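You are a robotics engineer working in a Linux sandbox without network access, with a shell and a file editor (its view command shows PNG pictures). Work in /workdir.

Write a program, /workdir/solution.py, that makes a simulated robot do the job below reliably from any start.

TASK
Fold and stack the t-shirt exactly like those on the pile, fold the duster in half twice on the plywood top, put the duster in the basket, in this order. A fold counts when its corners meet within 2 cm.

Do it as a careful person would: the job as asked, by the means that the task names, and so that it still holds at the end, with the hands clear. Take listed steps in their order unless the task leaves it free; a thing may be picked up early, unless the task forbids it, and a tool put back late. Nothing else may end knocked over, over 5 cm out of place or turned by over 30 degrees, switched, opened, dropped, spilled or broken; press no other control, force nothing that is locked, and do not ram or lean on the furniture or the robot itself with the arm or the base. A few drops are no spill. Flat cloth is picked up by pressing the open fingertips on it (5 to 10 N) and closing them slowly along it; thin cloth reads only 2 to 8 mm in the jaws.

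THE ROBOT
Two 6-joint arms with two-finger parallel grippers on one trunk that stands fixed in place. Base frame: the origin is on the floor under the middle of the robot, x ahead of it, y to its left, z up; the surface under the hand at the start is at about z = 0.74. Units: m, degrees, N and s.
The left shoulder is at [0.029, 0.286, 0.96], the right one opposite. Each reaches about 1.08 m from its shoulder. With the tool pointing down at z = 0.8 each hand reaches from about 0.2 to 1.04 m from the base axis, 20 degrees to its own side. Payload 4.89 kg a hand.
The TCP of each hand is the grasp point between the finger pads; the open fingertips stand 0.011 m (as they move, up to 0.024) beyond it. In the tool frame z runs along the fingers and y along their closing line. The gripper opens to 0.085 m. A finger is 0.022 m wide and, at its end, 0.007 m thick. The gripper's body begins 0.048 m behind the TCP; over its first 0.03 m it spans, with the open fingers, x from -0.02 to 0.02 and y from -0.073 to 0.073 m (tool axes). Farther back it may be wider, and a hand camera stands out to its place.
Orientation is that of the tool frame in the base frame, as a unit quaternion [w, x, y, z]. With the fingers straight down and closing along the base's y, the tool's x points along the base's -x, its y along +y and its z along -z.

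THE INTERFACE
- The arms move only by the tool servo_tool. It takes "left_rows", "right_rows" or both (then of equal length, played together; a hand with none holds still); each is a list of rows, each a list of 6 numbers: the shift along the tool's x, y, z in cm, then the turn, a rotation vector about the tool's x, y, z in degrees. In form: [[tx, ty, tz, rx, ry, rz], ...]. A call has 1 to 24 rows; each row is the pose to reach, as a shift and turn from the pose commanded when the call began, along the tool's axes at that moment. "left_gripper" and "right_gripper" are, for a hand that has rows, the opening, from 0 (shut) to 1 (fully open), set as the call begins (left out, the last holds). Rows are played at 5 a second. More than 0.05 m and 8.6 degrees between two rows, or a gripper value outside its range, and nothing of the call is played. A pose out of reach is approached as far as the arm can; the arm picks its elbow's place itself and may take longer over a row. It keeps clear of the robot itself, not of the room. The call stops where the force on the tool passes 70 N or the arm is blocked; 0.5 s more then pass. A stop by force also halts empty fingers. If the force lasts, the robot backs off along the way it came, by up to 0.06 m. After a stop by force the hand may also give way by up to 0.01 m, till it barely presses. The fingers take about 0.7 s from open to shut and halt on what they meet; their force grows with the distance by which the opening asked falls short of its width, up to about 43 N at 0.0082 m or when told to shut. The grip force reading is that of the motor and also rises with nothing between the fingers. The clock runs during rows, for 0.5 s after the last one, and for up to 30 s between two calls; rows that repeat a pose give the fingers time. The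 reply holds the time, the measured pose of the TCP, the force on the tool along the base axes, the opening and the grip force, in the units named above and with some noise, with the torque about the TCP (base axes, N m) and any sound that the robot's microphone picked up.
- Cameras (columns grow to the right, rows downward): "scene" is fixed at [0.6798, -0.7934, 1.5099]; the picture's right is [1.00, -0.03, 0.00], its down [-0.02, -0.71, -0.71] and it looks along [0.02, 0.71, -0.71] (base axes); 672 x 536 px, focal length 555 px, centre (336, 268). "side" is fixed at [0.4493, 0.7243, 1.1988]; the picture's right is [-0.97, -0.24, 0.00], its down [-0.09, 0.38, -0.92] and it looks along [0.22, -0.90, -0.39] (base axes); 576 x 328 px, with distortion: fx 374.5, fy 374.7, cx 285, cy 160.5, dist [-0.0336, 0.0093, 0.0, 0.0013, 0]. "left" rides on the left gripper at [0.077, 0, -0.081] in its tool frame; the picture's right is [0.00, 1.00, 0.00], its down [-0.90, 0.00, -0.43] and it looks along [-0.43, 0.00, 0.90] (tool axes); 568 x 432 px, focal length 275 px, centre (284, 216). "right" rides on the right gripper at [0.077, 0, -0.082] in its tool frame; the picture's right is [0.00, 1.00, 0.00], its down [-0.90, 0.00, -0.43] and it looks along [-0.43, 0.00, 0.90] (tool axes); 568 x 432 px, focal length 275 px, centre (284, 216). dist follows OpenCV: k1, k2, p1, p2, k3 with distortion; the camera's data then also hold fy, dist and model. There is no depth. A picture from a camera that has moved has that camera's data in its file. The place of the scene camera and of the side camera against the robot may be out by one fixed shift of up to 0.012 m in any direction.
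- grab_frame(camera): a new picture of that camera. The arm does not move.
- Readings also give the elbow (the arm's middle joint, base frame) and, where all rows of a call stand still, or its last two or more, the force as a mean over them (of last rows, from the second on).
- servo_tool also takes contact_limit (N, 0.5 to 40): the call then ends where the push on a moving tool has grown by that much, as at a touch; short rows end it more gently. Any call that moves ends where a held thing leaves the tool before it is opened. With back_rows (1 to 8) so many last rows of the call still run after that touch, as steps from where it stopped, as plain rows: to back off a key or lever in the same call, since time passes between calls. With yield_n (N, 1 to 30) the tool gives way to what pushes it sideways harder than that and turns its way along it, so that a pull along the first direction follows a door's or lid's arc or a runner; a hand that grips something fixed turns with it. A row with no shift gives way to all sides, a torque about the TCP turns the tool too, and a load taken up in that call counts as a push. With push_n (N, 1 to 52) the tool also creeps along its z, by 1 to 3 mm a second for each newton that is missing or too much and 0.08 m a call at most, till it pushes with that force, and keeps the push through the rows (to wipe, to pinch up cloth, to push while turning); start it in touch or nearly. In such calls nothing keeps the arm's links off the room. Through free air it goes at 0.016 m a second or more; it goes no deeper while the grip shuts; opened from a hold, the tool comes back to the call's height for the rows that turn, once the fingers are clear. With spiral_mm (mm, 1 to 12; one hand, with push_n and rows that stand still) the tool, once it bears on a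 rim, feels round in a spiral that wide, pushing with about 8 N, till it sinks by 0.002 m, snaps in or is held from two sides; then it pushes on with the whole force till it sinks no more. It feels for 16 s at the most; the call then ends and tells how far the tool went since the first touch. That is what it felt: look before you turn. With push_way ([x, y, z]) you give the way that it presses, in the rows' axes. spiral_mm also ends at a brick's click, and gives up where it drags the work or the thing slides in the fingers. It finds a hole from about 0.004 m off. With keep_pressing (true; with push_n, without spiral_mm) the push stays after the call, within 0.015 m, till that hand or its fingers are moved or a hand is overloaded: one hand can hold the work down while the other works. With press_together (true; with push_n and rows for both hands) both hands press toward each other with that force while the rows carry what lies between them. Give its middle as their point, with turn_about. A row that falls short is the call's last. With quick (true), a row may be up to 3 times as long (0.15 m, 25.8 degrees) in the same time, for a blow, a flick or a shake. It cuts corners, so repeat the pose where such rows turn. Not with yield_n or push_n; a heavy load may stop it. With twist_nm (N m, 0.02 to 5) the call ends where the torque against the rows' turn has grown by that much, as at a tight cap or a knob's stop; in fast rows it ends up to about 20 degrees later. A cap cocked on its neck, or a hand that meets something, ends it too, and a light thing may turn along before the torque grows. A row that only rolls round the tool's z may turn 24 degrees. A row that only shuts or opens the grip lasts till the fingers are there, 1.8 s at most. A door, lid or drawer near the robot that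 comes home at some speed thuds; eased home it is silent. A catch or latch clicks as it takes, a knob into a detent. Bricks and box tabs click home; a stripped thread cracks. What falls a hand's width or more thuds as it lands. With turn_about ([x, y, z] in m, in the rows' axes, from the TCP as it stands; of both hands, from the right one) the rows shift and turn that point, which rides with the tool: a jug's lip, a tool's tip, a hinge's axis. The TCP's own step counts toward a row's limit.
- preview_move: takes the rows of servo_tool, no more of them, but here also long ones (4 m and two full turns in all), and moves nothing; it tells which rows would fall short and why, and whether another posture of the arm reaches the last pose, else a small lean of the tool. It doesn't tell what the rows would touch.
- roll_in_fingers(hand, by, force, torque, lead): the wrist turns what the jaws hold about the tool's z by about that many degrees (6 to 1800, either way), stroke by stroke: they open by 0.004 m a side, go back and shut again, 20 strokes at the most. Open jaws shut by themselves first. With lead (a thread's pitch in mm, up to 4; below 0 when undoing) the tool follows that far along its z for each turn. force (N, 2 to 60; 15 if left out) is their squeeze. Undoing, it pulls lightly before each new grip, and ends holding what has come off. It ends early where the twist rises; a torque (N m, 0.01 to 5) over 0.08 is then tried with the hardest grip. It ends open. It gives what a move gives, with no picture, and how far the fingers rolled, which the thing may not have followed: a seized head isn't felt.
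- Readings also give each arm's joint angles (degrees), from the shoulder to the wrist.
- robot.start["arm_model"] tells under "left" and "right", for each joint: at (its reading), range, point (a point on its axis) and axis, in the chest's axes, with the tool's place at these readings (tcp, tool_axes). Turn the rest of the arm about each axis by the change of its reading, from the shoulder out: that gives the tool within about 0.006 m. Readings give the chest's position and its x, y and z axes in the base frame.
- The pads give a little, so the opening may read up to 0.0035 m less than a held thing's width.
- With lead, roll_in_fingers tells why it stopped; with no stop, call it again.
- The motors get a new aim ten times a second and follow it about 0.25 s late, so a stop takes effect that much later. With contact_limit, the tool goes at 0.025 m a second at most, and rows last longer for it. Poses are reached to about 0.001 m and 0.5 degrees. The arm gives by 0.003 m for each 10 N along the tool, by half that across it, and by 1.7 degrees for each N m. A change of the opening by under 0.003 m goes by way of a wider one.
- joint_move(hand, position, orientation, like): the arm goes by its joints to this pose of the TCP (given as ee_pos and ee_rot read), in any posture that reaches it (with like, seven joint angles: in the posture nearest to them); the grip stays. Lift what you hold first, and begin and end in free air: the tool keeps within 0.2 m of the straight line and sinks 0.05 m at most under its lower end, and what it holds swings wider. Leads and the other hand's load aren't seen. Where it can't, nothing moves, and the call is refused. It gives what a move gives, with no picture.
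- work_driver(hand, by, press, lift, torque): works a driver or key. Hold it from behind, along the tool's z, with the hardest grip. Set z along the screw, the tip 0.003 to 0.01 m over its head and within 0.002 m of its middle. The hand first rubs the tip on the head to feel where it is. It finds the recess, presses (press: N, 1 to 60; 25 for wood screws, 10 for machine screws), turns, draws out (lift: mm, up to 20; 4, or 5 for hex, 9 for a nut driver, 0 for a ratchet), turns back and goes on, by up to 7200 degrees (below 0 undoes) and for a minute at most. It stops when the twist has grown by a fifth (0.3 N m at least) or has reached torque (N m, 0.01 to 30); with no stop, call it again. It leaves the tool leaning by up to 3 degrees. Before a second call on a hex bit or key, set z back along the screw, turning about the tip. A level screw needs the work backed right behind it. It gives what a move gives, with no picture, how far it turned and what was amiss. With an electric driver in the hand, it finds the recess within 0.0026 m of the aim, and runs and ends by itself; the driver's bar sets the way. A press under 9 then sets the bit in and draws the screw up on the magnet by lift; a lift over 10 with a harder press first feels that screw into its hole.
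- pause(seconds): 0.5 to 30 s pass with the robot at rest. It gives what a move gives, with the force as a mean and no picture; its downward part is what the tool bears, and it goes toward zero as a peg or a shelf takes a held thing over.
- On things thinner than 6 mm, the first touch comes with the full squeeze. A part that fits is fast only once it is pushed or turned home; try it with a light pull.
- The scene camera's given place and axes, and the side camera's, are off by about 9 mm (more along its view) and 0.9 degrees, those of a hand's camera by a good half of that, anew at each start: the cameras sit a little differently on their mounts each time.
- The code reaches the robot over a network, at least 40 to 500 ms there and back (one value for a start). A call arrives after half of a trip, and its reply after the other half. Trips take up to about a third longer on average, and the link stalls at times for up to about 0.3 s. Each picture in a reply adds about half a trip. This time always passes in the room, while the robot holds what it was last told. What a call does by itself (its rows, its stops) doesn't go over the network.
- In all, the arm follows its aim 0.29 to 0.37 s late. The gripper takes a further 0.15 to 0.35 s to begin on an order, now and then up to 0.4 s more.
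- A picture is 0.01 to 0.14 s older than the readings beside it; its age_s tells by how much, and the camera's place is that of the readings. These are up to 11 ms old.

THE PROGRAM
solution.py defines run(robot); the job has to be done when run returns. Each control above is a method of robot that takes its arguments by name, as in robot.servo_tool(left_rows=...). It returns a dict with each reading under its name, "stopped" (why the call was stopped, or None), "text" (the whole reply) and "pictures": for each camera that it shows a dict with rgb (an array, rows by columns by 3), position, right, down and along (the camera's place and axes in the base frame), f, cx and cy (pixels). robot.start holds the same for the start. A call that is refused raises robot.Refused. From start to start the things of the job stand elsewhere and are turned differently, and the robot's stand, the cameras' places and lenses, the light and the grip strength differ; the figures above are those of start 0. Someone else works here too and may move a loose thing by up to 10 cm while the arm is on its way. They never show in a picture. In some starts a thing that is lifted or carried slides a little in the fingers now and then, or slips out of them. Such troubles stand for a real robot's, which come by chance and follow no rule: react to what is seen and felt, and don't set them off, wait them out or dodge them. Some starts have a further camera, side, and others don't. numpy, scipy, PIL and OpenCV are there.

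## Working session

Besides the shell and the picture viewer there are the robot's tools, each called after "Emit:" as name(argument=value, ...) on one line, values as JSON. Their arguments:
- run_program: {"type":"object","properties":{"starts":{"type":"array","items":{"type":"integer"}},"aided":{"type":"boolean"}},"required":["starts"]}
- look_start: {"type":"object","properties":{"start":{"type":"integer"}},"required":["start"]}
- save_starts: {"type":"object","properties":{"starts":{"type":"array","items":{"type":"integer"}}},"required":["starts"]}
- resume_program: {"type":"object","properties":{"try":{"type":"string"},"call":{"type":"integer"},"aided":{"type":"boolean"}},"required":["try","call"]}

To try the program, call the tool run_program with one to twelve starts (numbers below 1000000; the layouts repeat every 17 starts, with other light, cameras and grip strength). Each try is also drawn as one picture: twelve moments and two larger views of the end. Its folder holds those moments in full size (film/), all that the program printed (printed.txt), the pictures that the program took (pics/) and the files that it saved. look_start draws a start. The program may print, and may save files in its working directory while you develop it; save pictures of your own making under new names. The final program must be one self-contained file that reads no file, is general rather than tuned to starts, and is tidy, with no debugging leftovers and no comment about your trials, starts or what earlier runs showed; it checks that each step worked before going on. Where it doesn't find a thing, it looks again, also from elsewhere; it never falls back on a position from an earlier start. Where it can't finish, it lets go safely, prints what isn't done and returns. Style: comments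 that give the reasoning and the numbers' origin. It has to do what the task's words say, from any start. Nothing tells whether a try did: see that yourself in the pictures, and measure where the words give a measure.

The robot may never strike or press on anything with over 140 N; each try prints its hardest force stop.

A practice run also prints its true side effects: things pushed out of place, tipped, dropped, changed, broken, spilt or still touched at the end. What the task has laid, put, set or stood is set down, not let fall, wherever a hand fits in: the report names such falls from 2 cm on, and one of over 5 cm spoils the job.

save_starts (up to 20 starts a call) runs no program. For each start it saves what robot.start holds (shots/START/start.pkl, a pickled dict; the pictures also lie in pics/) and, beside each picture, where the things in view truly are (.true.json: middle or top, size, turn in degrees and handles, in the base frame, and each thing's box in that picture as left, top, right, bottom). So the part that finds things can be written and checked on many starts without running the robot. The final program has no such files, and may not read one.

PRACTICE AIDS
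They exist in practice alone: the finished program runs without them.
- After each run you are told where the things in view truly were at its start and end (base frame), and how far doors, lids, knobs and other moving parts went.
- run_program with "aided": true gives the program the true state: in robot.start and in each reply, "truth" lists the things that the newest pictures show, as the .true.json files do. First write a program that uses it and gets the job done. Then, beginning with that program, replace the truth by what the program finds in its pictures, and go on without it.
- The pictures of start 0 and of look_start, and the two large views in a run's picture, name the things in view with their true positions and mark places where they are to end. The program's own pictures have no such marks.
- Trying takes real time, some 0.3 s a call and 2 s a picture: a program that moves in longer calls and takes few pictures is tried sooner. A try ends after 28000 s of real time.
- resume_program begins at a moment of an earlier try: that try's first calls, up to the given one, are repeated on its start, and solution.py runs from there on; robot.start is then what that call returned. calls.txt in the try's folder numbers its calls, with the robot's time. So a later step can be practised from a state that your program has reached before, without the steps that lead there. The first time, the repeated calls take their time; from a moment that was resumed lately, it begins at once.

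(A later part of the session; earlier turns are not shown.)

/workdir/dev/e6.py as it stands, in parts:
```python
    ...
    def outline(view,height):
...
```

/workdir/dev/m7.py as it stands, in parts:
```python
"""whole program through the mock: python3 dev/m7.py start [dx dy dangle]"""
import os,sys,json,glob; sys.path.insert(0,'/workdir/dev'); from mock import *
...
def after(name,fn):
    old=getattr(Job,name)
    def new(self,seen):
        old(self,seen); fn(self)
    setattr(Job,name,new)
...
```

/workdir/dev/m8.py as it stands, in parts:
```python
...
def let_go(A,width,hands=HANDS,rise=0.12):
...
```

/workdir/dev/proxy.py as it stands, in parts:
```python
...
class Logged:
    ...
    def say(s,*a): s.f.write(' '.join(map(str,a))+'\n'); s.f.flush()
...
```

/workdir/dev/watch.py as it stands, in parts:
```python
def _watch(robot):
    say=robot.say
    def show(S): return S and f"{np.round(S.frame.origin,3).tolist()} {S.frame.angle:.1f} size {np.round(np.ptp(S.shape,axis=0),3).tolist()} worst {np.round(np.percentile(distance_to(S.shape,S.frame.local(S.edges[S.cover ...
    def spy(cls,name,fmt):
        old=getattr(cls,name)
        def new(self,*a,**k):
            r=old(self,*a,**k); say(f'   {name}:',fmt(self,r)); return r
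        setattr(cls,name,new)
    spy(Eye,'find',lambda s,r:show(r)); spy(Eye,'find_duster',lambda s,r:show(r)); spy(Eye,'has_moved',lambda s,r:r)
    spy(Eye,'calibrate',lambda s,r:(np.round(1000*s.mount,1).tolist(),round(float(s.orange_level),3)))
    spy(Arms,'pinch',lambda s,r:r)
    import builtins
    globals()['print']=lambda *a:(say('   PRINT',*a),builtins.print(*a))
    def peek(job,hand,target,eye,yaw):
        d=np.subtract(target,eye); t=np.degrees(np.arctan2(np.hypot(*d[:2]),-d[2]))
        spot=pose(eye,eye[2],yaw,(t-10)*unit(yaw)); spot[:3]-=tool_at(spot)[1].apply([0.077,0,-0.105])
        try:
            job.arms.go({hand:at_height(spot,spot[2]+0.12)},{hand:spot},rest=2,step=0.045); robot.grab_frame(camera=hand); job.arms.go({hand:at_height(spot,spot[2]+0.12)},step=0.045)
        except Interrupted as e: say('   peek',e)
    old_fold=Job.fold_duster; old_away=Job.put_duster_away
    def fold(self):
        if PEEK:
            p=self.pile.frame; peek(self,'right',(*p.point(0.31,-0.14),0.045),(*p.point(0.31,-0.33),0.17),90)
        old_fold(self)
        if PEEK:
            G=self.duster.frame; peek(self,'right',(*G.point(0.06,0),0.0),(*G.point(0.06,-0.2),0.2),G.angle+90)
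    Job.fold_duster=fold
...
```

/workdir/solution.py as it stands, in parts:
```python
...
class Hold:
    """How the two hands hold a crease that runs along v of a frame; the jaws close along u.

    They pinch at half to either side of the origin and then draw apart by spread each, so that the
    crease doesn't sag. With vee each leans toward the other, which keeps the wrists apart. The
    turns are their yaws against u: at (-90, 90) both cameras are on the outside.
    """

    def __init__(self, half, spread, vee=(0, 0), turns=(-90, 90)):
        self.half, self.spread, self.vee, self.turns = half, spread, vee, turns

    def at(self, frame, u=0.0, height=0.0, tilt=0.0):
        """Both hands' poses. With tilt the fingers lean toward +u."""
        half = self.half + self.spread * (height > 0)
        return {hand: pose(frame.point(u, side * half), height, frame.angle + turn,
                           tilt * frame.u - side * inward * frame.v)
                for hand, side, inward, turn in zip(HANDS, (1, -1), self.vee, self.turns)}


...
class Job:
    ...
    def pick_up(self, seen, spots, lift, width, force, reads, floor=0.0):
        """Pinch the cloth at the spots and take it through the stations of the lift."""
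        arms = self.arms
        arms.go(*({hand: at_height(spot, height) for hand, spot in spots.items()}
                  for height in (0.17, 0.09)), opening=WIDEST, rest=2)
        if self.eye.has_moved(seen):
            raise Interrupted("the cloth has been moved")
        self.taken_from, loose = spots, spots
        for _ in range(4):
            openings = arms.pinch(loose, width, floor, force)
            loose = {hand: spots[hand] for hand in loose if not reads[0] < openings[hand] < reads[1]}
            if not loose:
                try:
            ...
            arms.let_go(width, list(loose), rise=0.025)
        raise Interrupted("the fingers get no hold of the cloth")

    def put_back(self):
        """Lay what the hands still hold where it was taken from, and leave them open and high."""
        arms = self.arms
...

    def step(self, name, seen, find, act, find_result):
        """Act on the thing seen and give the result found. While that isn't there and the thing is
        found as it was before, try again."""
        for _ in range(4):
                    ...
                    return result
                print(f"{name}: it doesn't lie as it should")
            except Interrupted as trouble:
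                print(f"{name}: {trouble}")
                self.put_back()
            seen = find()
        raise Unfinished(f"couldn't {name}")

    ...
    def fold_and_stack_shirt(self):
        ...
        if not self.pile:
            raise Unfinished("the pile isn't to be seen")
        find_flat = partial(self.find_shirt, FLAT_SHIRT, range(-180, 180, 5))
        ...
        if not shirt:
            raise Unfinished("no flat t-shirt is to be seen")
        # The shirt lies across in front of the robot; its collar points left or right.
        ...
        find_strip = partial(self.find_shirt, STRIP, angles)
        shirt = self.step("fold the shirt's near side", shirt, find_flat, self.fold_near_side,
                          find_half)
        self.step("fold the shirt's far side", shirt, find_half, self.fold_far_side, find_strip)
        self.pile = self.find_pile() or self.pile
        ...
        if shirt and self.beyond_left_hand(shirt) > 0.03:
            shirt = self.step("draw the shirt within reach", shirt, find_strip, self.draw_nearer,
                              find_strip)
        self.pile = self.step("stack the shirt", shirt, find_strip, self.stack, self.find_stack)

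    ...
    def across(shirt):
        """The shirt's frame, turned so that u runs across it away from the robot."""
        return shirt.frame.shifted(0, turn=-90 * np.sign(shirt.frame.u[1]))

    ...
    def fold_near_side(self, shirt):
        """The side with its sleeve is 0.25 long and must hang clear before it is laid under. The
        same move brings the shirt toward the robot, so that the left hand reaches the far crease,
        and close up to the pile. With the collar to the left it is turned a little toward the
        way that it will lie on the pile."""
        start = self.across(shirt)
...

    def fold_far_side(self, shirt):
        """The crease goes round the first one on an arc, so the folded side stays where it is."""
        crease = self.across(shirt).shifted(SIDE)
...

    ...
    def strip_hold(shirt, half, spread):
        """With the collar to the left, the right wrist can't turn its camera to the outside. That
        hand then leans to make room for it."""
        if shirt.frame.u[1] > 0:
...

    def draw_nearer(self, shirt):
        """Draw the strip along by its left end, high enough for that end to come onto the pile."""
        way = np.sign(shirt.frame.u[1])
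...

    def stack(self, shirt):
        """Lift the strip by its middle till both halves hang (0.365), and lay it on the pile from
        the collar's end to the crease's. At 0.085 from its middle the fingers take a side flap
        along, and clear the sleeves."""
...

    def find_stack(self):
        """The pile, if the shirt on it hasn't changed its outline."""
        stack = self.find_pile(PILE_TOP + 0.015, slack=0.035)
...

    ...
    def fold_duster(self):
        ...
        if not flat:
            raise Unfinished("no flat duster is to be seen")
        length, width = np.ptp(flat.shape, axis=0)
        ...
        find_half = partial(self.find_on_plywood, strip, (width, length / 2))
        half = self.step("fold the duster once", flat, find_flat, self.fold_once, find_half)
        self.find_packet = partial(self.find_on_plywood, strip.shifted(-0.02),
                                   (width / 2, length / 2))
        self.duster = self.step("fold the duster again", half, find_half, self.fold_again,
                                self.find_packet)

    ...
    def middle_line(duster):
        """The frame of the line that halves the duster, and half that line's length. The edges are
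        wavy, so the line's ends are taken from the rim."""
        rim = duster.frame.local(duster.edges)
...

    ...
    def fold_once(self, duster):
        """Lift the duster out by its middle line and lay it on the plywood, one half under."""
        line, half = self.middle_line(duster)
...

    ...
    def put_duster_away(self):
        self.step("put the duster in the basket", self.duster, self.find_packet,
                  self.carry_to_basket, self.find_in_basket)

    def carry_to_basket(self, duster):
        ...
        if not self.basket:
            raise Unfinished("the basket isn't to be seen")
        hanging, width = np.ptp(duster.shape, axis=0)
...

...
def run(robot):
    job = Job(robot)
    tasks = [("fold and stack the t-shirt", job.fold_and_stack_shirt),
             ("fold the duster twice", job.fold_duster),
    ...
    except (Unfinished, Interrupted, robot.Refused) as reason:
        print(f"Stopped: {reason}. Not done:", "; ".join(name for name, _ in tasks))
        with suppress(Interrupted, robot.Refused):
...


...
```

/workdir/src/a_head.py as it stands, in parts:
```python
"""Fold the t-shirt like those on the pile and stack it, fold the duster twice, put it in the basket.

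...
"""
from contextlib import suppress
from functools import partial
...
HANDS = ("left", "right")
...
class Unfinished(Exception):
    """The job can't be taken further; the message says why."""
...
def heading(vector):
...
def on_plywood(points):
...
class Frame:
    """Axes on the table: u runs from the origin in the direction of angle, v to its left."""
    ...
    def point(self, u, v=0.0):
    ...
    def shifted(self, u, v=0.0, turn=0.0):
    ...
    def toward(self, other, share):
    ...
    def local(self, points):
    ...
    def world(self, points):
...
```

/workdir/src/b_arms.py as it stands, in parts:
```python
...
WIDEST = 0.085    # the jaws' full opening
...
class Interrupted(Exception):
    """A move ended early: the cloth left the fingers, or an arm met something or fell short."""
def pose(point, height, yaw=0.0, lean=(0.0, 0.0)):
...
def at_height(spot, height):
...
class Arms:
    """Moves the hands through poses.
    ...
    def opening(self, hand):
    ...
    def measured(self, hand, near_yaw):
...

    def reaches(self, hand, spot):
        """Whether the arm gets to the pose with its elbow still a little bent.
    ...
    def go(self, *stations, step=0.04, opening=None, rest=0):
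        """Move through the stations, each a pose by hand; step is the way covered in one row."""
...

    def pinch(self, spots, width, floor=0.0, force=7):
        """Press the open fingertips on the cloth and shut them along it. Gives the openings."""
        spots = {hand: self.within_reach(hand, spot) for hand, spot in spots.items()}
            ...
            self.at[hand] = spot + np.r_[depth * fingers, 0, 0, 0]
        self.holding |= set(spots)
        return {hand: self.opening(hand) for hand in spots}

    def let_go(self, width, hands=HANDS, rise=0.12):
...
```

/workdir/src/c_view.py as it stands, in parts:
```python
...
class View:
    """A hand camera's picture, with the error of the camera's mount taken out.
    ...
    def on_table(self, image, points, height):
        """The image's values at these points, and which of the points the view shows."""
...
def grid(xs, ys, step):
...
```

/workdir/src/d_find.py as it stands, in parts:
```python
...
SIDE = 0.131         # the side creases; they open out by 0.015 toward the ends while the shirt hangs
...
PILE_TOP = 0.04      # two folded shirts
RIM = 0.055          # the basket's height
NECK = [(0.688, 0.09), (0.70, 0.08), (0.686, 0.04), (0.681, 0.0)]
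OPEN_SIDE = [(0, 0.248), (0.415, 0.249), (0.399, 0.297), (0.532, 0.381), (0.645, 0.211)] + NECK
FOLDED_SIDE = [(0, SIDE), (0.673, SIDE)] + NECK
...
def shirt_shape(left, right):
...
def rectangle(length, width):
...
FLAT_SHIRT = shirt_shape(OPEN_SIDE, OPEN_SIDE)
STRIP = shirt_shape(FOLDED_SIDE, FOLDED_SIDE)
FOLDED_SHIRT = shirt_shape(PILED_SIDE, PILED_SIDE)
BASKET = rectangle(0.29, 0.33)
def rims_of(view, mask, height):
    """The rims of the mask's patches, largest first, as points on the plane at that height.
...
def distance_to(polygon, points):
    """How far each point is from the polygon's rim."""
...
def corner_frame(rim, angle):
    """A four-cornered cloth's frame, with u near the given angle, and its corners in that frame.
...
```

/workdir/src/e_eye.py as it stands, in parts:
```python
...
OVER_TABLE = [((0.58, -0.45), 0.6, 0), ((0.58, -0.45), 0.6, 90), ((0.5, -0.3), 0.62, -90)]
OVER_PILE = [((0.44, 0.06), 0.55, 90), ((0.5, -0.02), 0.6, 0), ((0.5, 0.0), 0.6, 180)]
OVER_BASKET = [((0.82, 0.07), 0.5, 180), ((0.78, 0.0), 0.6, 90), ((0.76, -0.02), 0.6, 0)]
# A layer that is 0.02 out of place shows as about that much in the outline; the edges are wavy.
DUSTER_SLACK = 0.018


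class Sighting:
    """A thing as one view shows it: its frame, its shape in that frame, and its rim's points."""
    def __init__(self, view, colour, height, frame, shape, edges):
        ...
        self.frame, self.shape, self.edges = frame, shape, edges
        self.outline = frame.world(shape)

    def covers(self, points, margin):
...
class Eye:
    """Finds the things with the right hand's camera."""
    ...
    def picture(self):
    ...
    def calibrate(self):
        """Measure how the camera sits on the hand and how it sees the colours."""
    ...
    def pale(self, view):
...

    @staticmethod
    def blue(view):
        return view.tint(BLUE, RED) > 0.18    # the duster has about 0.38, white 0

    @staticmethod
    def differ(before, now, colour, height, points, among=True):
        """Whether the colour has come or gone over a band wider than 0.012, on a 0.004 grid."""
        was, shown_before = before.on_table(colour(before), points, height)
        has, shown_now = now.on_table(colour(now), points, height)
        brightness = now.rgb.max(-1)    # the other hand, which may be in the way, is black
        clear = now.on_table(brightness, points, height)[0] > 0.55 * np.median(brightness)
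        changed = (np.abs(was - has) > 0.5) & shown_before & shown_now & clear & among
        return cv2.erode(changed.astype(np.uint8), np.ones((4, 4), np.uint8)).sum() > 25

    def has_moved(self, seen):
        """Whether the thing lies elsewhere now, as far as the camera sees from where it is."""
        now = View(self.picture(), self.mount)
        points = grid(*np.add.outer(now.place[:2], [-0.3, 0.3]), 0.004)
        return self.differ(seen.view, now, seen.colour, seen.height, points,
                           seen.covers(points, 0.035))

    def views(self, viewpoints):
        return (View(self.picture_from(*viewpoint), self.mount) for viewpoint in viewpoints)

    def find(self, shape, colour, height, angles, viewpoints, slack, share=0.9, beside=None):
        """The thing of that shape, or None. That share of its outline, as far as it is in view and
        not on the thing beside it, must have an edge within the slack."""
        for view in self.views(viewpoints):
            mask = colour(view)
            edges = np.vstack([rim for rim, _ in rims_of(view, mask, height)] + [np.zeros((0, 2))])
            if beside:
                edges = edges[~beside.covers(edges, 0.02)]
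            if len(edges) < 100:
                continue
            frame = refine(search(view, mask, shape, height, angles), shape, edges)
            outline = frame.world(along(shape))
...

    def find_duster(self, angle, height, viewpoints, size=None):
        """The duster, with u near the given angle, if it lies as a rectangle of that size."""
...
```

```bash
cd /workdir && cp -r src tmp/src_016 && cat > src/f_job.py <<'EOF'


# --------------------------------------------------------------------------------------- the steps

class Hold:
    """How the two hands hold a crease that runs along v of a frame; the jaws close along u.

    They pinch at half to either side of the origin and then draw apart by spread each, so that the
    crease doesn't sag. With vee each leans toward the other, which keeps the wrists apart. The
    turns are their yaws against u: at (-90, 90) both cameras are on the outside.
    """

    def __init__(self, half, spread=0.0, vee=(0, 0), turns=(-90, 90)):
        self.half, self.spread, self.vee, self.turns = half, spread, vee, turns

    def at(self, frame, u=0.0, height=0.0, tilt=0.0):
        """Both hands' poses. With tilt the fingers lean toward +u."""
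        half = self.half + self.spread * (height > 0)
        return {hand: pose(frame.point(u, side * half), height, frame.angle + turn,
                           tilt * frame.u - side * inward * frame.v)
                for hand, side, inward, turn in zip(HANDS, (1, -1), self.vee, self.turns)}


# How to pinch: the jaws' first opening, the least that the left and the right then read, and the
# most. A layer is doubled in the jaws and reads about 0.0035 (shirt) or 0.0028 (duster). Too
# little is a miss, or the top layer alone. Too much is a wad, which squeezes out when lifted.
Grip = namedtuple("Grip", "width least most force", defaults=[7])
SHIRT_LAYER = Grip(0.04, (0.0015, 0.0015), 0.0065)
SHIRT_ANY = Grip(0.04, (0.0015, 0.0015), 0.012)
SHIRT_AND_FLAP = Grip(0.065, (0.0055, 0.0055), 0.014)
DUSTER_LAYER = Grip(0.045, (0.0018, 0.0018), 0.0065)
DUSTER_HALVES = Grip(0.05, (0.0045, 0.0028), 0.0095)    # at the right hand the crease joins them
FIRST_CREASE = Grip(0.046, (0.0018, 0.0018), 0.0065, force=5)
SECOND_CREASE = Grip(0.046, (0.003, 0.003), 0.0095, force=5)
EDGE_TILT, EDGE_GAP = 15, 0.007

TILT = 25    # fingers that point along the laid cloth leave its crease lying, not standing
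# The strip is held this far from its middle. That takes a side flap along, near enough to its
# centre of weight for it to hang straight, and leaves room for both wrists.
STRIP_GRIP = 0.072
# Where the duster's first crease goes: clear of the pile, and askew so that both arms reach the
# second crease from its two ends.
DUSTER_PLACE = Frame((0.565, -0.355), 60)
# How far the folded duster's rim may stray from a rectangle of the right size. Its wavy edges
# account for up to 0.01; a corner that is 0.02 out of place makes it about 0.016.
NEAT, PASSABLE = 0.012, 0.016


class Job:
    def __init__(self, robot):
        self.arms = Arms(robot)
        self.eye = Eye(robot, self.arms)
        self.taken_from = None    # the poses in which the cloth was last pinched
        self.pile = self.basket = self.packet = None

    def carry(self, hold, *stations, **pace):
        """Take both hands through the stations, each given as to Hold.at."""
        self.arms.go(*(hold.at(*station) for station in stations), **pace)

    def pick_up(self, seen, hold, place, lift, grip, floor=0.0):
        """Pinch the cloth at one station and take it through those of the lift."""
        arms, spots = self.arms, hold.at(*place)
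        arms.go(*({hand: at_height(spot, height) for hand, spot in spots.items()}
                  for height in (0.17, 0.09)), opening=WIDEST, rest=2)
        if self.eye.has_moved(seen):
            raise Interrupted("the cloth has been moved")
        self.taken_from, loose = spots, spots
        for _ in range(3):
            arms.pinch(loose, grip.width, floor, grip.force)
            loose = {hand: spots[hand] for hand, least in zip(HANDS, grip.least)
                     if not least < arms.opening(hand) < grip.most}
            if not loose:
                # Pressed tips slide by a millimetre or two. Made up for afterwards, that would
                # stretch the duster with 4 N, and the inner layers would creep out of the jaws.
                hold.half = arms.span() / 2
                try:
                    return self.carry(hold, *lift, step=0.035)
                except Interrupted:
                    # Cloth that slips early falls back where it was and can be pinched again.
                    loose = {hand: spots[hand] for hand in spots if hand not in arms.holding}
                    if not loose or arms.at["right"][2] > floor + 0.1:
                        raise
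                    arms.go({hand: at_height(spot, floor + 0.01) for hand, spot in spots.items()})
            arms.let_go(grip.width, list(loose), rise=0.025)
        raise Interrupted("the fingers get no hold of the cloth")

    def put_back(self):
        """Lay what the hands still hold where it was taken from, and leave them open and high."""
        arms = self.arms
        heights = [arms.at[hand][2] for hand in HANDS]
        if arms.holding and min(heights) > 0.02:
            arms.holding.clear()
            arms.go(*({hand: at_height(spot, level) for hand, spot in self.taken_from.items()}
                      for level in (max(heights), 0.018)), step=0.03)
        arms.let_go(0.04, rise=max(0.0, 0.15 - min(arms.at[hand][2] for hand in HANDS)))

    def step(self, name, seen, find, act, find_result):
        """Act on the thing seen and give the result found. While that isn't there and the thing is
        found as it was before, try again."""
        for _ in range(4):
            if seen is None:
                break
            try:
                act(seen)
                result = find_result()
                if result:
                    return result
                print(f"{name}: it doesn't lie as it should")
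            except Interrupted as trouble:
                print(f"{name}: {trouble}")
                self.put_back()
            seen = find()
        raise Unfinished(f"couldn't {name}")

    # ----- the shirt

    def find_pile(self, height=PILE_TOP / 2, slack=0.025):    # it is widest half way up
        return self.eye.find(FOLDED_SHIRT, self.eye.orange, height, range(-45, 46, 3), OVER_PILE,
                             slack)

    def find_shirt(self, shape, angles):
        return self.eye.find(shape, self.eye.orange, 0.003, angles, OVER_TABLE, slack=0.02,
                             beside=self.pile)

    def fold_and_stack_shirt(self):
        self.eye.calibrate()
        self.pile = self.find_pile()
        if not self.pile:
            raise Unfinished("the pile isn't to be seen")
        find_flat = partial(self.find_shirt, FLAT_SHIRT, range(-180, 180, 5))
        shirt = find_flat()
        if not shirt:
            raise Unfinished("no flat t-shirt is to be seen")
        # The shirt lies across in front of the robot; its collar points left or right.
        collar_left = shirt.frame.u[1] > 0
        angles = np.arange(-45, 46, 3) + (90 if collar_left else -90)
        near_folded = (FOLDED_SIDE, OPEN_SIDE) if collar_left else (OPEN_SIDE, FOLDED_SIDE)
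        find_half = partial(self.find_shirt, shirt_shape(*near_folded), angles)
        find_strip = partial(self.find_shirt, STRIP, angles)
        shirt = self.step("fold the shirt's near side", shirt, find_flat, self.fold_near_side,
                          find_half)
        self.step("fold the shirt's far side", shirt, find_half, self.fold_far_side, find_strip)
        self.pile = self.find_pile() or self.pile
        shirt = find_strip()
        if shirt and self.beyond_left_hand(shirt) > 0.03:
            shirt = self.step("draw the shirt within reach", shirt, find_strip, self.draw_nearer,
                              find_strip)
        self.pile = self.step("stack the shirt", shirt, find_strip, self.stack, self.find_stack)

    @staticmethod
    def across(shirt):
        """The shirt's frame, turned so that u runs across it away from the robot."""
        return shirt.frame.shifted(0, turn=-90 * np.sign(shirt.frame.u[1]))

    def fold_side(self, shirt, crease, lift, lay):
        # 0.31 to either side is 0.025 inside the hem and the shoulder. The cameras are inside.
        # The knit is stretchy: a spread of 0.01 tautens it with 2 N.
        hold = Hold(0.31, 0.01, turns=(90, -90))
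        self.pick_up(shirt, hold, (crease,), lift, SHIRT_LAYER)
        self.carry(hold, *lay, step=0.03)
        self.arms.let_go(0.03)

    def fold_near_side(self, shirt):
        """The side with its sleeve is 0.25 long and must hang clear before it is laid under. The
        same move brings the shirt toward the robot, so that the left hand reaches the far crease,
        and close up to the pile. With the collar to the left it is turned a little toward the
        way that it will lie on the pile."""
        start = self.across(shirt)
        turn = np.clip((-5 if shirt.frame.u[1] > 0 else -2) - start.angle, -10, 10)
        middle = (0.465, self.pile.outline[:, 1].min() - 0.37)
        start, end = start.shifted(-SIDE), Frame(middle, start.angle + turn).shifted(-SIDE)
        self.fold_side(shirt, start,
                       [(start, 0.005, 0.04), (start.toward(end, 0.3), 0.1, 0.2),
                        (start.toward(end, 0.7), 0.23, 0.31), (end, 0.3, 0.27)],
                       [(end, 0.145, 0.125, TILT / 2), (end, 0.015, 0.012, TILT)])

    def fold_far_side(self, shirt):
        """The crease goes round the first one on an arc, so the folded side stays where it is."""
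        crease = self.across(shirt).shifted(SIDE)
        self.fold_side(shirt, crease,
                       [(crease, -0.008, 0.04), (crease, -0.06, 0.13), (crease, -0.15, 0.21),
                        (crease, -0.25, 0.245)],
                       [(crease, -0.12, 0.105, -TILT / 2), (crease, -0.012, 0.014, -TILT)])

    def beyond_left_hand(self, shirt):
        """How far the left hand's place on the last crease is past the 0.89 it reaches upright."""
        place = shirt.frame.point(0, STRIP_GRIP)
        return np.linalg.norm(place - self.arms.bases["left"][:2]) - 0.89

    @staticmethod
    def strip_hold(shirt, half):
        """With the collar to the left, the right wrist can't turn its camera to the outside. That
        hand then leans to make room for it."""
        if shirt.frame.u[1] > 0:
            return Hold(half, 0.002, vee=(2, 18), turns=(-90, -90))
        return Hold(half, 0.002, vee=(5, 5))

    def draw_nearer(self, shirt):
        """Draw the strip along by its left end, high enough for that end to come onto the pile."""
        way = np.sign(shirt.frame.u[1])
        end = shirt.frame.shifted(way * 0.3)
        pull = way * (self.beyond_left_hand(shirt) / 0.85 + 0.01)    # 0.85 of it is toward the arm
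        self.pick_up(shirt, self.strip_hold(shirt, 0.105), (end,),
                     [(end, 0.15 * pull, 0.04), (end, 0.6 * pull, 0.07),
                      (end, pull, PILE_TOP + 0.015)], SHIRT_ANY)
        self.arms.let_go(0.04)

    def stack(self, shirt):
        """Lift the strip by its middle till both halves hang (0.365), and lay it on the pile from
        the collar's end to the crease's. The last 0.03 of the cloth is in the jaws."""
        strip, pile = shirt.frame, self.pile.frame
        hold, way = self.strip_hold(shirt, STRIP_GRIP), np.sign(strip.u[1])
        self.pick_up(shirt, hold, (strip,),
                     [(strip, 0, 0.03), (strip, way * 0.04, 0.2), (strip, way * 0.11, 0.41)],
                     SHIRT_AND_FLAP)
        halfway = Frame(pile.point(0.33, -0.19), (strip.angle + pile.angle) / 2)
        self.carry(hold, (halfway, 0, 0.43), (pile, 0.385, 0.41), step=0.035)
        self.carry(hold, (pile, 0.376, PILE_TOP + 0.32), (pile, 0.126, PILE_TOP + 0.085, 8),
                   (pile, 0.031, PILE_TOP + 0.022, 15), step=0.03)
        self.arms.let_go(0.035)

    def find_stack(self):
        """The pile, if the shirt on it hasn't changed its outline."""
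        stack = self.find_pile(PILE_TOP + 0.015, slack=0.035)
        if stack and np.abs(stack.outline - self.pile.outline).max() < 0.035:
            return stack
        return None

    # ----- the duster
    # Once it is folded, the u of its frame points away from the last crease.

    def fold_duster(self):
        find_flat = partial(self.eye.find_duster, 0, OVER_BASKET, PASSABLE)
        flat = find_flat()
        if not flat:
            raise Unfinished("no flat duster is to be seen")
        length, width = flat.size
        find_half = partial(self.find_fold, DUSTER_PLACE, (length / 2, width), self.lay_half_again)
        half = self.step("fold the duster once", flat, find_flat, self.fold_once, find_half)
        place = DUSTER_PLACE.shifted(length / 4, turn=-90).shifted(-0.085)
        self.find_packet = partial(self.find_fold, place, (width / 2, length / 2),
                                   self.lay_packet_again)
        self.packet = self.step("fold the duster again", half, find_half,
                                partial(self.fold_again, place), self.find_packet)

    def find_fold(self, crease, size, lay_again, yaw=DUSTER_PLACE.angle):
        """The duster, folded to that size and laid from about that crease on.

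        Layers that hang from their crease fall into line by themselves. So a fold that is untidy
        is taken up and laid again.
        """
        middle = crease.point(size[0] / 2)
        viewpoints = [(middle, 0.3, yaw), (middle, 0.45, yaw), (middle, 0.55, 0)]
        find = partial(self.eye.find_duster, crease.angle, viewpoints, 0.05, size)
        duster = find()
        for limit in (NEAT, PASSABLE):
            if duster and duster.misfit > limit:
                try:
                    lay_again(crease, duster)
                except Interrupted as trouble:
                    print(f"tidy the duster: {trouble}")
                    self.put_back()
                duster = find()
        return duster if duster and duster.misfit < PASSABLE else None

    @staticmethod
    def middle_line(duster, turn=0):
        """The frame of the line that halves the duster, and half that line's length. The edges are
        wavy, so the line's ends are taken from the rim."""
        frame = duster.frame.shifted(0, turn=turn)
        rim = frame.local(duster.edges)
        ends = rim[np.abs(rim[:, 0]) < 0.012, 1]
        return frame.shifted(0, (ends.max() + ends.min()) / 2), np.ptp(ends) / 2

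    @staticmethod
    def wide_hold(half):
        return Hold(half - 0.025, turns=(-90, -90))

    @staticmethod
    def narrow_hold(half):
        return Hold(half - 0.02, -0.0005, vee=(14, 14))

    def lay(self, hold, crease, hanging):
        """Lay down what hangs so that it ends at that crease, with the rest toward +u.

        It is given a second to stop swinging. The hands then travel 1.4 times what they sink,
        which draws every layer taut from the crease, and so their corners together.
        """
        self.carry(hold, (crease, 1.6 * hanging, hanging + 0.02), step=0.03, rest=5)
        self.carry(hold, (crease, 1.35 * hanging, 0.9 * hanging, TILT / 2),
                   (crease, 0.35 * hanging, 0.28 * hanging, TILT), (crease, 0, 0.013, TILT),
                   step=0.02)
        self.arms.let_go(0.028)

    def fold_once(self, duster):
        """Lift the duster out by its middle line and lay it on the plywood, one half under."""
        line, half = self.middle_line(duster)
        hold, hanging = self.wide_hold(half), duster.size[0] / 2
        clear = hanging + RIM + 0.05
        self.pick_up(duster, hold, (line,), [(line, 0, 0.04), (line, -0.03, clear)], DUSTER_LAYER,
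                     floor=BASKET_FLOOR)
        self.carry(hold, (line.toward(DUSTER_PLACE.shifted(1.6 * hanging), 0.8), 0, clear),
                   step=0.035)
        self.lay(hold, DUSTER_PLACE, hanging)

    def fold_again(self, crease, duster):
        line, half = self.middle_line(duster, turn=-90)
        hold, hanging = self.narrow_hold(half), duster.size[1] / 2
        self.pick_up(duster, hold, (line,), [(line, 0.005, 0.04), (line, 0.04, 0.83 * hanging)],
                     DUSTER_HALVES, floor=0.002)
        self.lay(hold, crease, hanging)

    def take_by_crease(self, duster, hold, grip, floor=0.0):
        """One finger comes down beside the crease and the other above the cloth. The hand leans
        so that the first is the lower: it gets under the crease, and that rides up it into the
        jaws with all its layers. A pinch from on top would take the upper layers alone."""
        rim = duster.frame.local(duster.edges)
        left, right = (duster.frame.point(rim[np.abs(rim[:, 1] - v) < 0.012, 0].min(), v)
                       for v in (hold.half, -hold.half))
        crease = Frame((left + right) / 2, heading(left - right) - 90)
        self.pick_up(duster, hold, (crease, grip.width / 2 - EDGE_GAP, 0, EDGE_TILT),
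                     [(crease, 0.025, 0.05, 10), (crease, 0.09, duster.size[0])], grip,
                     floor + 0.002)
        return crease

    def lay_half_again(self, crease, duster):
        hold = self.wide_hold(duster.size[1] / 2)
        self.take_by_crease(duster, hold, FIRST_CREASE)
        self.lay(hold, crease, duster.size[0])

    def lay_packet_again(self, crease, duster):
        hold = self.narrow_hold(duster.size[1] / 2)
        self.take_by_crease(duster, hold, SECOND_CREASE)
        self.lay(hold, crease, duster.size[0])

    def put_duster_away(self):
        self.step("put the duster in the basket", self.packet, self.find_packet,
                  self.carry_to_basket, self.find_in_basket)

    def crease_in_basket(self):
        """A little past the middle, so that the leaning hands stay clear of the near rim."""
        return self.basket.frame.shifted(0.015 - self.packet.size[0] / 2)

    def carry_to_basket(self, duster):
        # Its far sides may be against the wall, which is as pale: half its outline must do.
        self.basket = self.eye.find(BASKET, self.eye.pale, RIM, range(-45, 46, 3), OVER_BASKET,
                                    slack=0.015, share=0.45)
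        if not self.basket:
            raise Unfinished("the basket isn't to be seen")
        hold, hanging = self.narrow_hold(duster.size[1] / 2), duster.size[0]
        crease, clear = self.take_by_crease(duster, hold, SECOND_CREASE), hanging + RIM + 0.05
        self.carry(hold, (crease, 0.12, clear), (self.crease_in_basket(), 0.085, clear, 15),
                   step=0.035, rest=2)
        if self.eye.has_gone(self.basket):
            self.carry(hold, (crease, 0.15, clear), step=0.035)
            self.lay(hold, crease, hanging)
            raise Interrupted("the basket has been moved")
        self.lay_in_basket(hold, hanging)

    def lay_in_basket(self, hold, hanging):
        """As on the plywood, but with the shorter run and the smaller tilt that there is room for."""
        crease = self.crease_in_basket()
        self.carry(hold, (crease, 0.15, hanging + 0.03, 20), step=0.03, rest=4)
        self.carry(hold, (crease, 0.135, 0.85 * hanging, 20), (crease, 0.035, 0.04, 20),
                   (crease, 0.003, 0.018, 15), step=0.02)
        self.arms.let_go(0.028, rise=0.15)

    def lay_in_basket_again(self, _, duster):
        hold = self.narrow_hold(duster.size[1] / 2)
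        self.take_by_crease(duster, hold, SECOND_CREASE, BASKET_FLOOR)
        self.lay_in_basket(hold, duster.size[0])

    def find_in_basket(self):
        duster = self.find_fold(self.crease_in_basket(), self.packet.size,
                                self.lay_in_basket_again, yaw=180)
        return duster if duster and self.basket.covers(duster.edges, -0.01).all() else None


def run(robot):
    job = Job(robot)
    tasks = [("fold and stack the t-shirt", job.fold_and_stack_shirt),
             ("fold the duster twice", job.fold_duster),
             ("put the duster in the basket", job.put_duster_away)]
    try:
        while tasks:
            tasks[0][1]()
            print("Done:", tasks.pop(0)[0])
    except (Unfinished, Interrupted, robot.Refused) as reason:
        print(f"Stopped: {reason}. Not done:", "; ".join(name for name, _ in tasks))
        with suppress(Interrupted, robot.Refused):
            job.put_back()
EOF
python3 - <<'EOF'
import re
def sub(f,a,b):
    s=open(f).read(); assert a in s,(f,a); open(f,'w').write(s.replace(a,b))
sub('src/a_head.py','from contextlib import suppress','from collections import namedtuple\nfrom contextlib import suppress')
sub('src/d_find.py',"RIM = 0.055          # the basket's height\n","RIM = 0.055          # the basket's height\nBASKET_FLOOR = 0.004\n")
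sub('src/b_arms.py','''    def reaches(self, hand, spot):''','''    def span(self):
        """How far apart the two hands' fingertips are."""
        return np.linalg.norm(self.measured("left", 0)[:2] - self.measured("right", 0)[:2])

    def reaches(self, hand, spot):''')
sub('src/b_arms.py','''    def pinch(self, spots, width, floor=0.0, force=7):
        """Press the open fingertips on the cloth and shut them along it. Gives the openings."""''','''    def pinch(self, spots, width, floor, force):
        """Press the open fingertips on the cloth and shut them along it."""''')
sub('src/b_arms.py','''        self.holding |= set(spots)
        return {hand: self.opening(hand) for hand in spots}
''','''        self.holding |= set(spots)
''')
sub('src/e_eye.py','''# A layer that is 0.02 out of place shows as about that much in the outline; the edges are wavy.
DUSTER_SLACK = 0.018
''','')
sub('src/e_eye.py','''        self.outline = frame.world(shape)
''','''        self.outline, self.size = frame.world(shape), np.ptp(shape, axis=0)

    @property
    def misfit(self):
        return distance_to(self.outline, self.edges).max()
''')
s=open('src/e_eye.py').read(); i=s.index('    def find_duster(')
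s=s[:i]+'''    def find_duster(self, angle, viewpoints, slack, size=None):
        """The duster, with u near the given angle, if it lies as a rectangle of that size."""
        height = 0.007    # in the basket, or folded on the plywood
        for view in self.views(viewpoints):
            rims = [rim for rim, whole in rims_of(view, self.blue(view), height)
                    if whole and on_plywood(rim.mean(0))]
            if rims:
                frame, corners = corner_frame(rims[0], angle)
                shape = rectangle(*(2 * np.abs(corners).mean(0) if size is None else size))
                duster = Sighting(view, self.blue, height, frame, shape, rims[0])
                if duster.misfit < slack:
                    return duster
        return None
'''
i=s.index('    @staticmethod\n    def differ'); j=s.index('    def views(')
s=s[:i]+'''    @staticmethod
    def lit(view):
        brightness = view.rgb.max(-1)    # the other hand, which may be in the way, is black
        return brightness > 0.55 * np.median(brightness)

    @staticmethod
    def is_wide(patch):
        """Whether these points of a 0.004 grid make up a band wider than 0.012."""
        return cv2.erode(patch.astype(np.uint8), np.ones((4, 4), np.uint8)).sum() > 25

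    def differ(self, before, now, colour, height, points, among=True):
        """Whether the colour has come or gone."""
        was, shown_before = before.on_table(colour(before), points, height)
        has, shown_now = now.on_table(colour(now), points, height)
        clear = now.on_table(self.lit(now), points, height)[0] > 0.5
        return self.is_wide((np.abs(was - has) > 0.5) & shown_before & shown_now & clear & among)

    def glance(self):
        """The view from where the camera is, and a grid on the table under it."""
        view = View(self.picture(), self.mount)
        return view, grid(*np.add.outer(view.place[:2], [-0.3, 0.3]), 0.004)

    def has_moved(self, cloth):
        """Whether the cloth lies elsewhere now, as far as the camera sees from where it is."""
        now, points = self.glance()
        return self.differ(cloth.view, now, cloth.colour, cloth.height, points,
                           cloth.covers(points, 0.035))

    def has_gone(self, basket):
        """Whether plywood shows where the basket stood. What the hands carry may hide some of it."""
        now, points = self.glance()
        bare, shown = now.on_table(self.lit(now) & ~self.pale(now), points, basket.height)
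        return self.is_wide((bare > 0.5) & shown & basket.covers(points, -0.01))

'''+s[j:]
open('src/e_eye.py','w').write(s)
sub('dev/watch.py',"spy(Arms,'pinch',lambda s,r:r)","spy(Arms,'pinch',lambda s,r:[s.opening(h) for h in HANDS]); spy(Eye,'has_gone',lambda s,r:r)")
sub('dev/watch.py',"G=self.duster.frame","G=self.packet.frame")
sub('dev/m7.py',"""    def new(self,seen):
        old(self,seen); fn(self)""","""    def new(self,*seen):
        old(self,*seen); fn(self)""")
EOF
cat > dev/e8.py <<'EOF'

# duster-only run of the real code, with every repair forced once
def drag_away(A):
    g=np.array([0.55,-0.74])
    A.go({'right':pose(g,0.15,90)}); A.pinch({'right':pose(g,0,90)},0.04,0,7)
    A.holding=set(); A.go({'right':pose(g+[0,-0.05],0.05,90)},{'right':pose((0.5,-1.1),0.1,90)},step=0.045); A.let_go(0.05,['right'],0.2)
def experiment(robot):
    J=Job(robot); n=robot.number; G=globals()
    w,t,gap={0:(0.046,15,0.007),1:(0.04,15,0.007),2:(0.052,12,0.007),3:(0.046,20,0.007)}[n%4]; robot.say('edge',w,t,gap)
    G.update(EDGE_TILT=t,EDGE_GAP=gap,FIRST_CREASE=FIRST_CREASE._replace(width=w),SECOND_CREASE=SECOND_CREASE._replace(width=w))
    if FORCE: G.update(NEAT=0.0)
    J.eye.calibrate(); drag_away(J.arms)
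    J.fold_duster(); J.put_duster_away(); print('all done')
FORCE=True
def run(robot):
    robot=Logged(robot); _watch(robot)
    try: experiment(robot)
    except Exception:
        import traceback; robot.say('      !!',traceback.format_exc()[-900:]); print('crashed, see log')
EOF
dev/build.sh dev/proxy.py dev/watch.py dev/e8.py && python3 dev/m8.py 8 && grep -v '^#' tmp/mock_start8/log.txt | grep -v '!!' | cut -c1-150
```

```text
built
all done
time 215 calls 86
edge 0.046 15 0.007
   calibrate: ([0.0, 0.0, 0.0, 0.0, 0.0, 0.0], 0.154)
   pinch: [0.085, 0.006]
   find_duster: [0.853, 0.064] 4.0 size [0.253, 0.29] worst [0.001, 0.001, 0.002]
   has_moved: False
   pinch: [0.006, 0.006]
   find_duster: [0.595, -0.304] 60.2 size [0.127, 0.29] worst [0.001, 0.001, 0.002]
   has_moved: False
   pinch: [0.006, 0.006]
   find_duster: [0.595, -0.304] 60.1 size [0.127, 0.29] worst [0.0, 0.001, 0.002]
   has_moved: False
   pinch: [0.006, 0.006]
   find_duster: [0.583, -0.292] -30.1 size [0.145, 0.127] worst [0.0, 0.001, 0.002]
   has_moved: False
   pinch: [0.006, 0.006]
   find_duster: [0.584, -0.292] -29.9 size [0.145, 0.127] worst [0.0, 0.001, 0.001]
   find: [0.853, 0.064] 4.1 size [0.29, 0.33] worst [0.0, 0.001, 0.001]
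   has_moved: False
   pinch: [0.006, 0.006]
   has_gone: False
   find_duster: [0.869, 0.065] 4.1 size [0.145, 0.127] worst [0.0, 0.001, 0.001]
   has_moved: False
   pinch: [0.006, 0.006]
   find_duster: [0.869, 0.065] 4.2 size [0.145, 0.127] worst [0.0, 0.001, 0.001]
   PRINT all done
   PRINT time 215 calls 86
```

Emit:
run_program(starts=[76,33,238,83])

```text
start 76: the program ran to its end; ended at 422 s after 153 calls; force stops 0; side effects: none; picture: runs/018_start76/film.png
truly, at the start (base frame, m): orange t-shirt middle [0.595, -0.445, 0.742]; duster middle [0.852, 0.065, 0.745]; plywood top top [0.63, -0.675, 0.74], turned -90.0 degrees; wash basket top [0.853, 0.064, 0.744], turned -86.0 degrees; folded orange t-shirt middle [0.434, 0.091, 0.769], turned -89.0 degrees; folded orange t-shirt middle [0.451, 0.096, 0.749], turned -91.0 degrees
truly, at the end (base frame, m): orange t-shirt middle [0.544, -0.808, 0.746]; duster middle [0.583, -0.317, 0.746]; plywood top top [0.63, -0.675, 0.74], turned -90.0 degrees; wash basket top [0.853, 0.064, 0.744], turned -86.0 degrees; folded orange t-shirt middle [0.434, 0.091, 0.769], turned -89.0 degrees; folded orange t-shirt middle [0.451, 0.096, 0.749], turned -91.0 degrees; basket middle [0.853, 0.064, 0.767], turned -86.0 degrees
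truly, parts that move: green flat box left side turns from 90 (shut) to 0 (open) degrees: 0 at the start, 0 to 0 on the way, 0 at the end; green flat box left back ear turns from 90 (shut) to 0 (open) degrees: 0 at the start, 0 to 0 on the way, 0 at the end; green flat box left lid wing turns from 90 (shut) to 0 (open) degrees: 0 at the start, 0 to 0 on the way, 0 at the end; green flat box back wall turns from 90 (shut) to 0 (open) degrees: -0 at the start, -0 to -0 on the way, -0 at the end; green flat box lid turns from 90 (shut) to 0 (open) degrees: 0 at the start, 0 to 0 on the way, 0 at the end; green flat box lid flap turns from 90 (shut) to 0 (open) degrees: 0 at the start, 0 to 0 on the way, 0 at the end; green flat box right side turns from 90 (shut) to 0 (open) degrees: 0 at the start, 0 to 0 on the way, 0 at the end; light switch rocker turns from -7 (shut) to 7 (open) degrees: 7 at the start, 7 to 7 on the way, 7 at the end
fold the duster again: the fingers get no hold of the cloth
fold the duster again: the fingers get no hold of the cloth
crashed, see log

start 33: the program ran to its end; ended at 290 s after 120 calls; force stops 0; side effects: none; picture: runs/018_start33/film.png
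truly, at the start (base frame, m): orange t-shirt middle [0.597, -0.475, 0.742]; duster middle [0.784, 0.098, 0.745]; plywood top top [0.63, -0.675, 0.74], turned -90.0 degrees; wash basket top [0.785, 0.097, 0.744], turned -90.0 degrees; basket middle [0.785, 0.097, 0.767], turned -90.0 degrees; folded orange t-shirt middle [0.434, 0.091, 0.769], turned -89.0 degrees; folded orange t-shirt middle [0.451, 0.096, 0.749], turned -91.0 degrees
truly, at the end (base frame, m): orange t-shirt middle [0.542, -0.831, 0.746]; duster middle [0.794, 0.089, 0.749]; plywood top top [0.63, -0.675, 0.74], turned -90.0 degrees; wash basket top [0.799, 0.096, 0.744], turned -91.0 degrees; basket middle [0.799, 0.096, 0.767], turned -91.0 degrees; folded orange t-shirt middle [0.434, 0.091, 0.769], turned -89.0 degrees; folded orange t-shirt middle [0.451, 0.096, 0.749], turned -91.0 degrees; light switch rocker middle [1.034, 0.0, 1.193], turned to 7.0 degrees (shut -7.0, open 7.0)
truly, parts that move: green flat box left side turns from 90 (shut) to 0 (open) degrees: 0 at the start, 0 to 0 on the way, 0 at the end; green flat box left lid wing turns from 90 (shut) to 0 (open) degrees: 0 at the start, 0 to 0 on the way, 0 at the end; green flat box back wall turns from 90 (shut) to 0 (open) degrees: -0 at the start, -0 to -0 on the way, -0 at the end; green flat box lid turns from 90 (shut) to 0 (open) degrees: 0 at the start, 0 to 0 on the way, 0 at the end; green flat box lid flap turns from 90 (shut) to 0 (open) degrees: 0 at the start, 0 to 0 on the way, 0 at the end; light switch rocker turns from -7 (shut) to 7 (open) degrees: 7 at the start, 7 to 7 on the way, 7 at the end
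tidy the duster: the fingers get no hold of the cloth
all done

start 238: the program ran to its end; ended at 259 s after 109 calls; force stops 0; side effects: none; picture: runs/018_start238/film.png
truly, at the start (base frame, m): orange t-shirt middle [0.593, -0.445, 0.742]; duster middle [0.831, 0.082, 0.745]; plywood top top [0.63, -0.675, 0.74], turned -90.0 degrees; wash basket top [0.832, 0.081, 0.744], turned -79.0 degrees; folded orange t-shirt middle [0.434, 0.091, 0.769], turned -89.0 degrees; folded orange t-shirt middle [0.451, 0.096, 0.749], turned -91.0 degrees
truly, at the end (base frame, m): orange t-shirt middle [0.537, -0.807, 0.746]; duster middle [0.598, -0.309, 0.747]; plywood top top [0.63, -0.675, 0.74], turned -90.0 degrees; wash basket top [0.832, 0.081, 0.744], turned -79.0 degrees; folded orange t-shirt middle [0.434, 0.091, 0.769], turned -89.0 degrees; folded orange t-shirt middle [0.451, 0.096, 0.749], turned -91.0 degrees; basket middle [0.832, 0.081, 0.767], turned -79.0 degrees
truly, parts that move: green flat box left side turns from 90 (shut) to 0 (open) degrees: 0 at the start, 0 to 0 on the way, 0 at the end; green flat box left back ear turns from 90 (shut) to 0 (open) degrees: 0 at the start, 0 to 0 on the way, 0 at the end; green flat box left front ear turns from 90 (shut) to 0 (open) degrees: -0 at the start, -0 to -0 on the way, -0 at the end; green flat box left lid wing turns from 90 (shut) to 0 (open) degrees: 0 at the start, 0 to 0 on the way, 0 at the end; green flat box back wall turns from 90 (shut) to 0 (open) degrees: -0 at the start, -0 to -0 on the way, -0 at the end; green flat box front wall turns from 90 (shut) to 0 (open) degrees: -0 at the start, -0 to -0 on the way, -0 at the end; green flat box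 lid turns from 90 (shut) to 0 (open) degrees: 0 at the start, 0 to 0 on the way, 0 at the end; light switch rocker turns from -7 (shut) to 7 (open) degrees: 7 at the start, 7 to 7 on the way, 7 at the end
fold the duster again: the fingers get no hold of the cloth
crashed, see log

start 83: the program ran to its end; ended at 267 s after 119 calls; force stops 0; side effects: none; picture: runs/018_start83/film.png
truly, at the start (base frame, m): orange t-shirt middle [0.597, -0.475, 0.742]; duster middle [0.784, 0.098, 0.745]; plywood top top [0.63, -0.675, 0.74], turned -90.0 degrees; wash basket top [0.785, 0.097, 0.744], turned -90.0 degrees; folded orange t-shirt middle [0.434, 0.091, 0.769], turned -89.0 degrees; folded orange t-shirt middle [0.451, 0.096, 0.749], turned -91.0 degrees; basket middle [0.785, 0.097, 0.767], turned -90.0 degrees
truly, at the end (base frame, m): orange t-shirt middle [0.538, -0.833, 0.746]; duster middle [0.795, 0.089, 0.749]; wash basket top [0.796, 0.097, 0.744], turned -90.0 degrees; basket middle [0.796, 0.097, 0.767], turned -90.0 degrees; folded orange t-shirt middle [0.434, 0.091, 0.769], turned -89.0 degrees; folded orange t-shirt middle [0.451, 0.096, 0.749], turned -91.0 degrees; light switch rocker middle [1.034, 0.0, 1.193], turned to 7.0 degrees (shut -7.0, open 7.0)
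truly, parts that move: light switch rocker turns from -7 (shut) to 7 (open) degrees: 7 at the start, 7 to 7 on the way, 7 at the end
tidy the duster: the fingers get no hold of the cloth
all done
```

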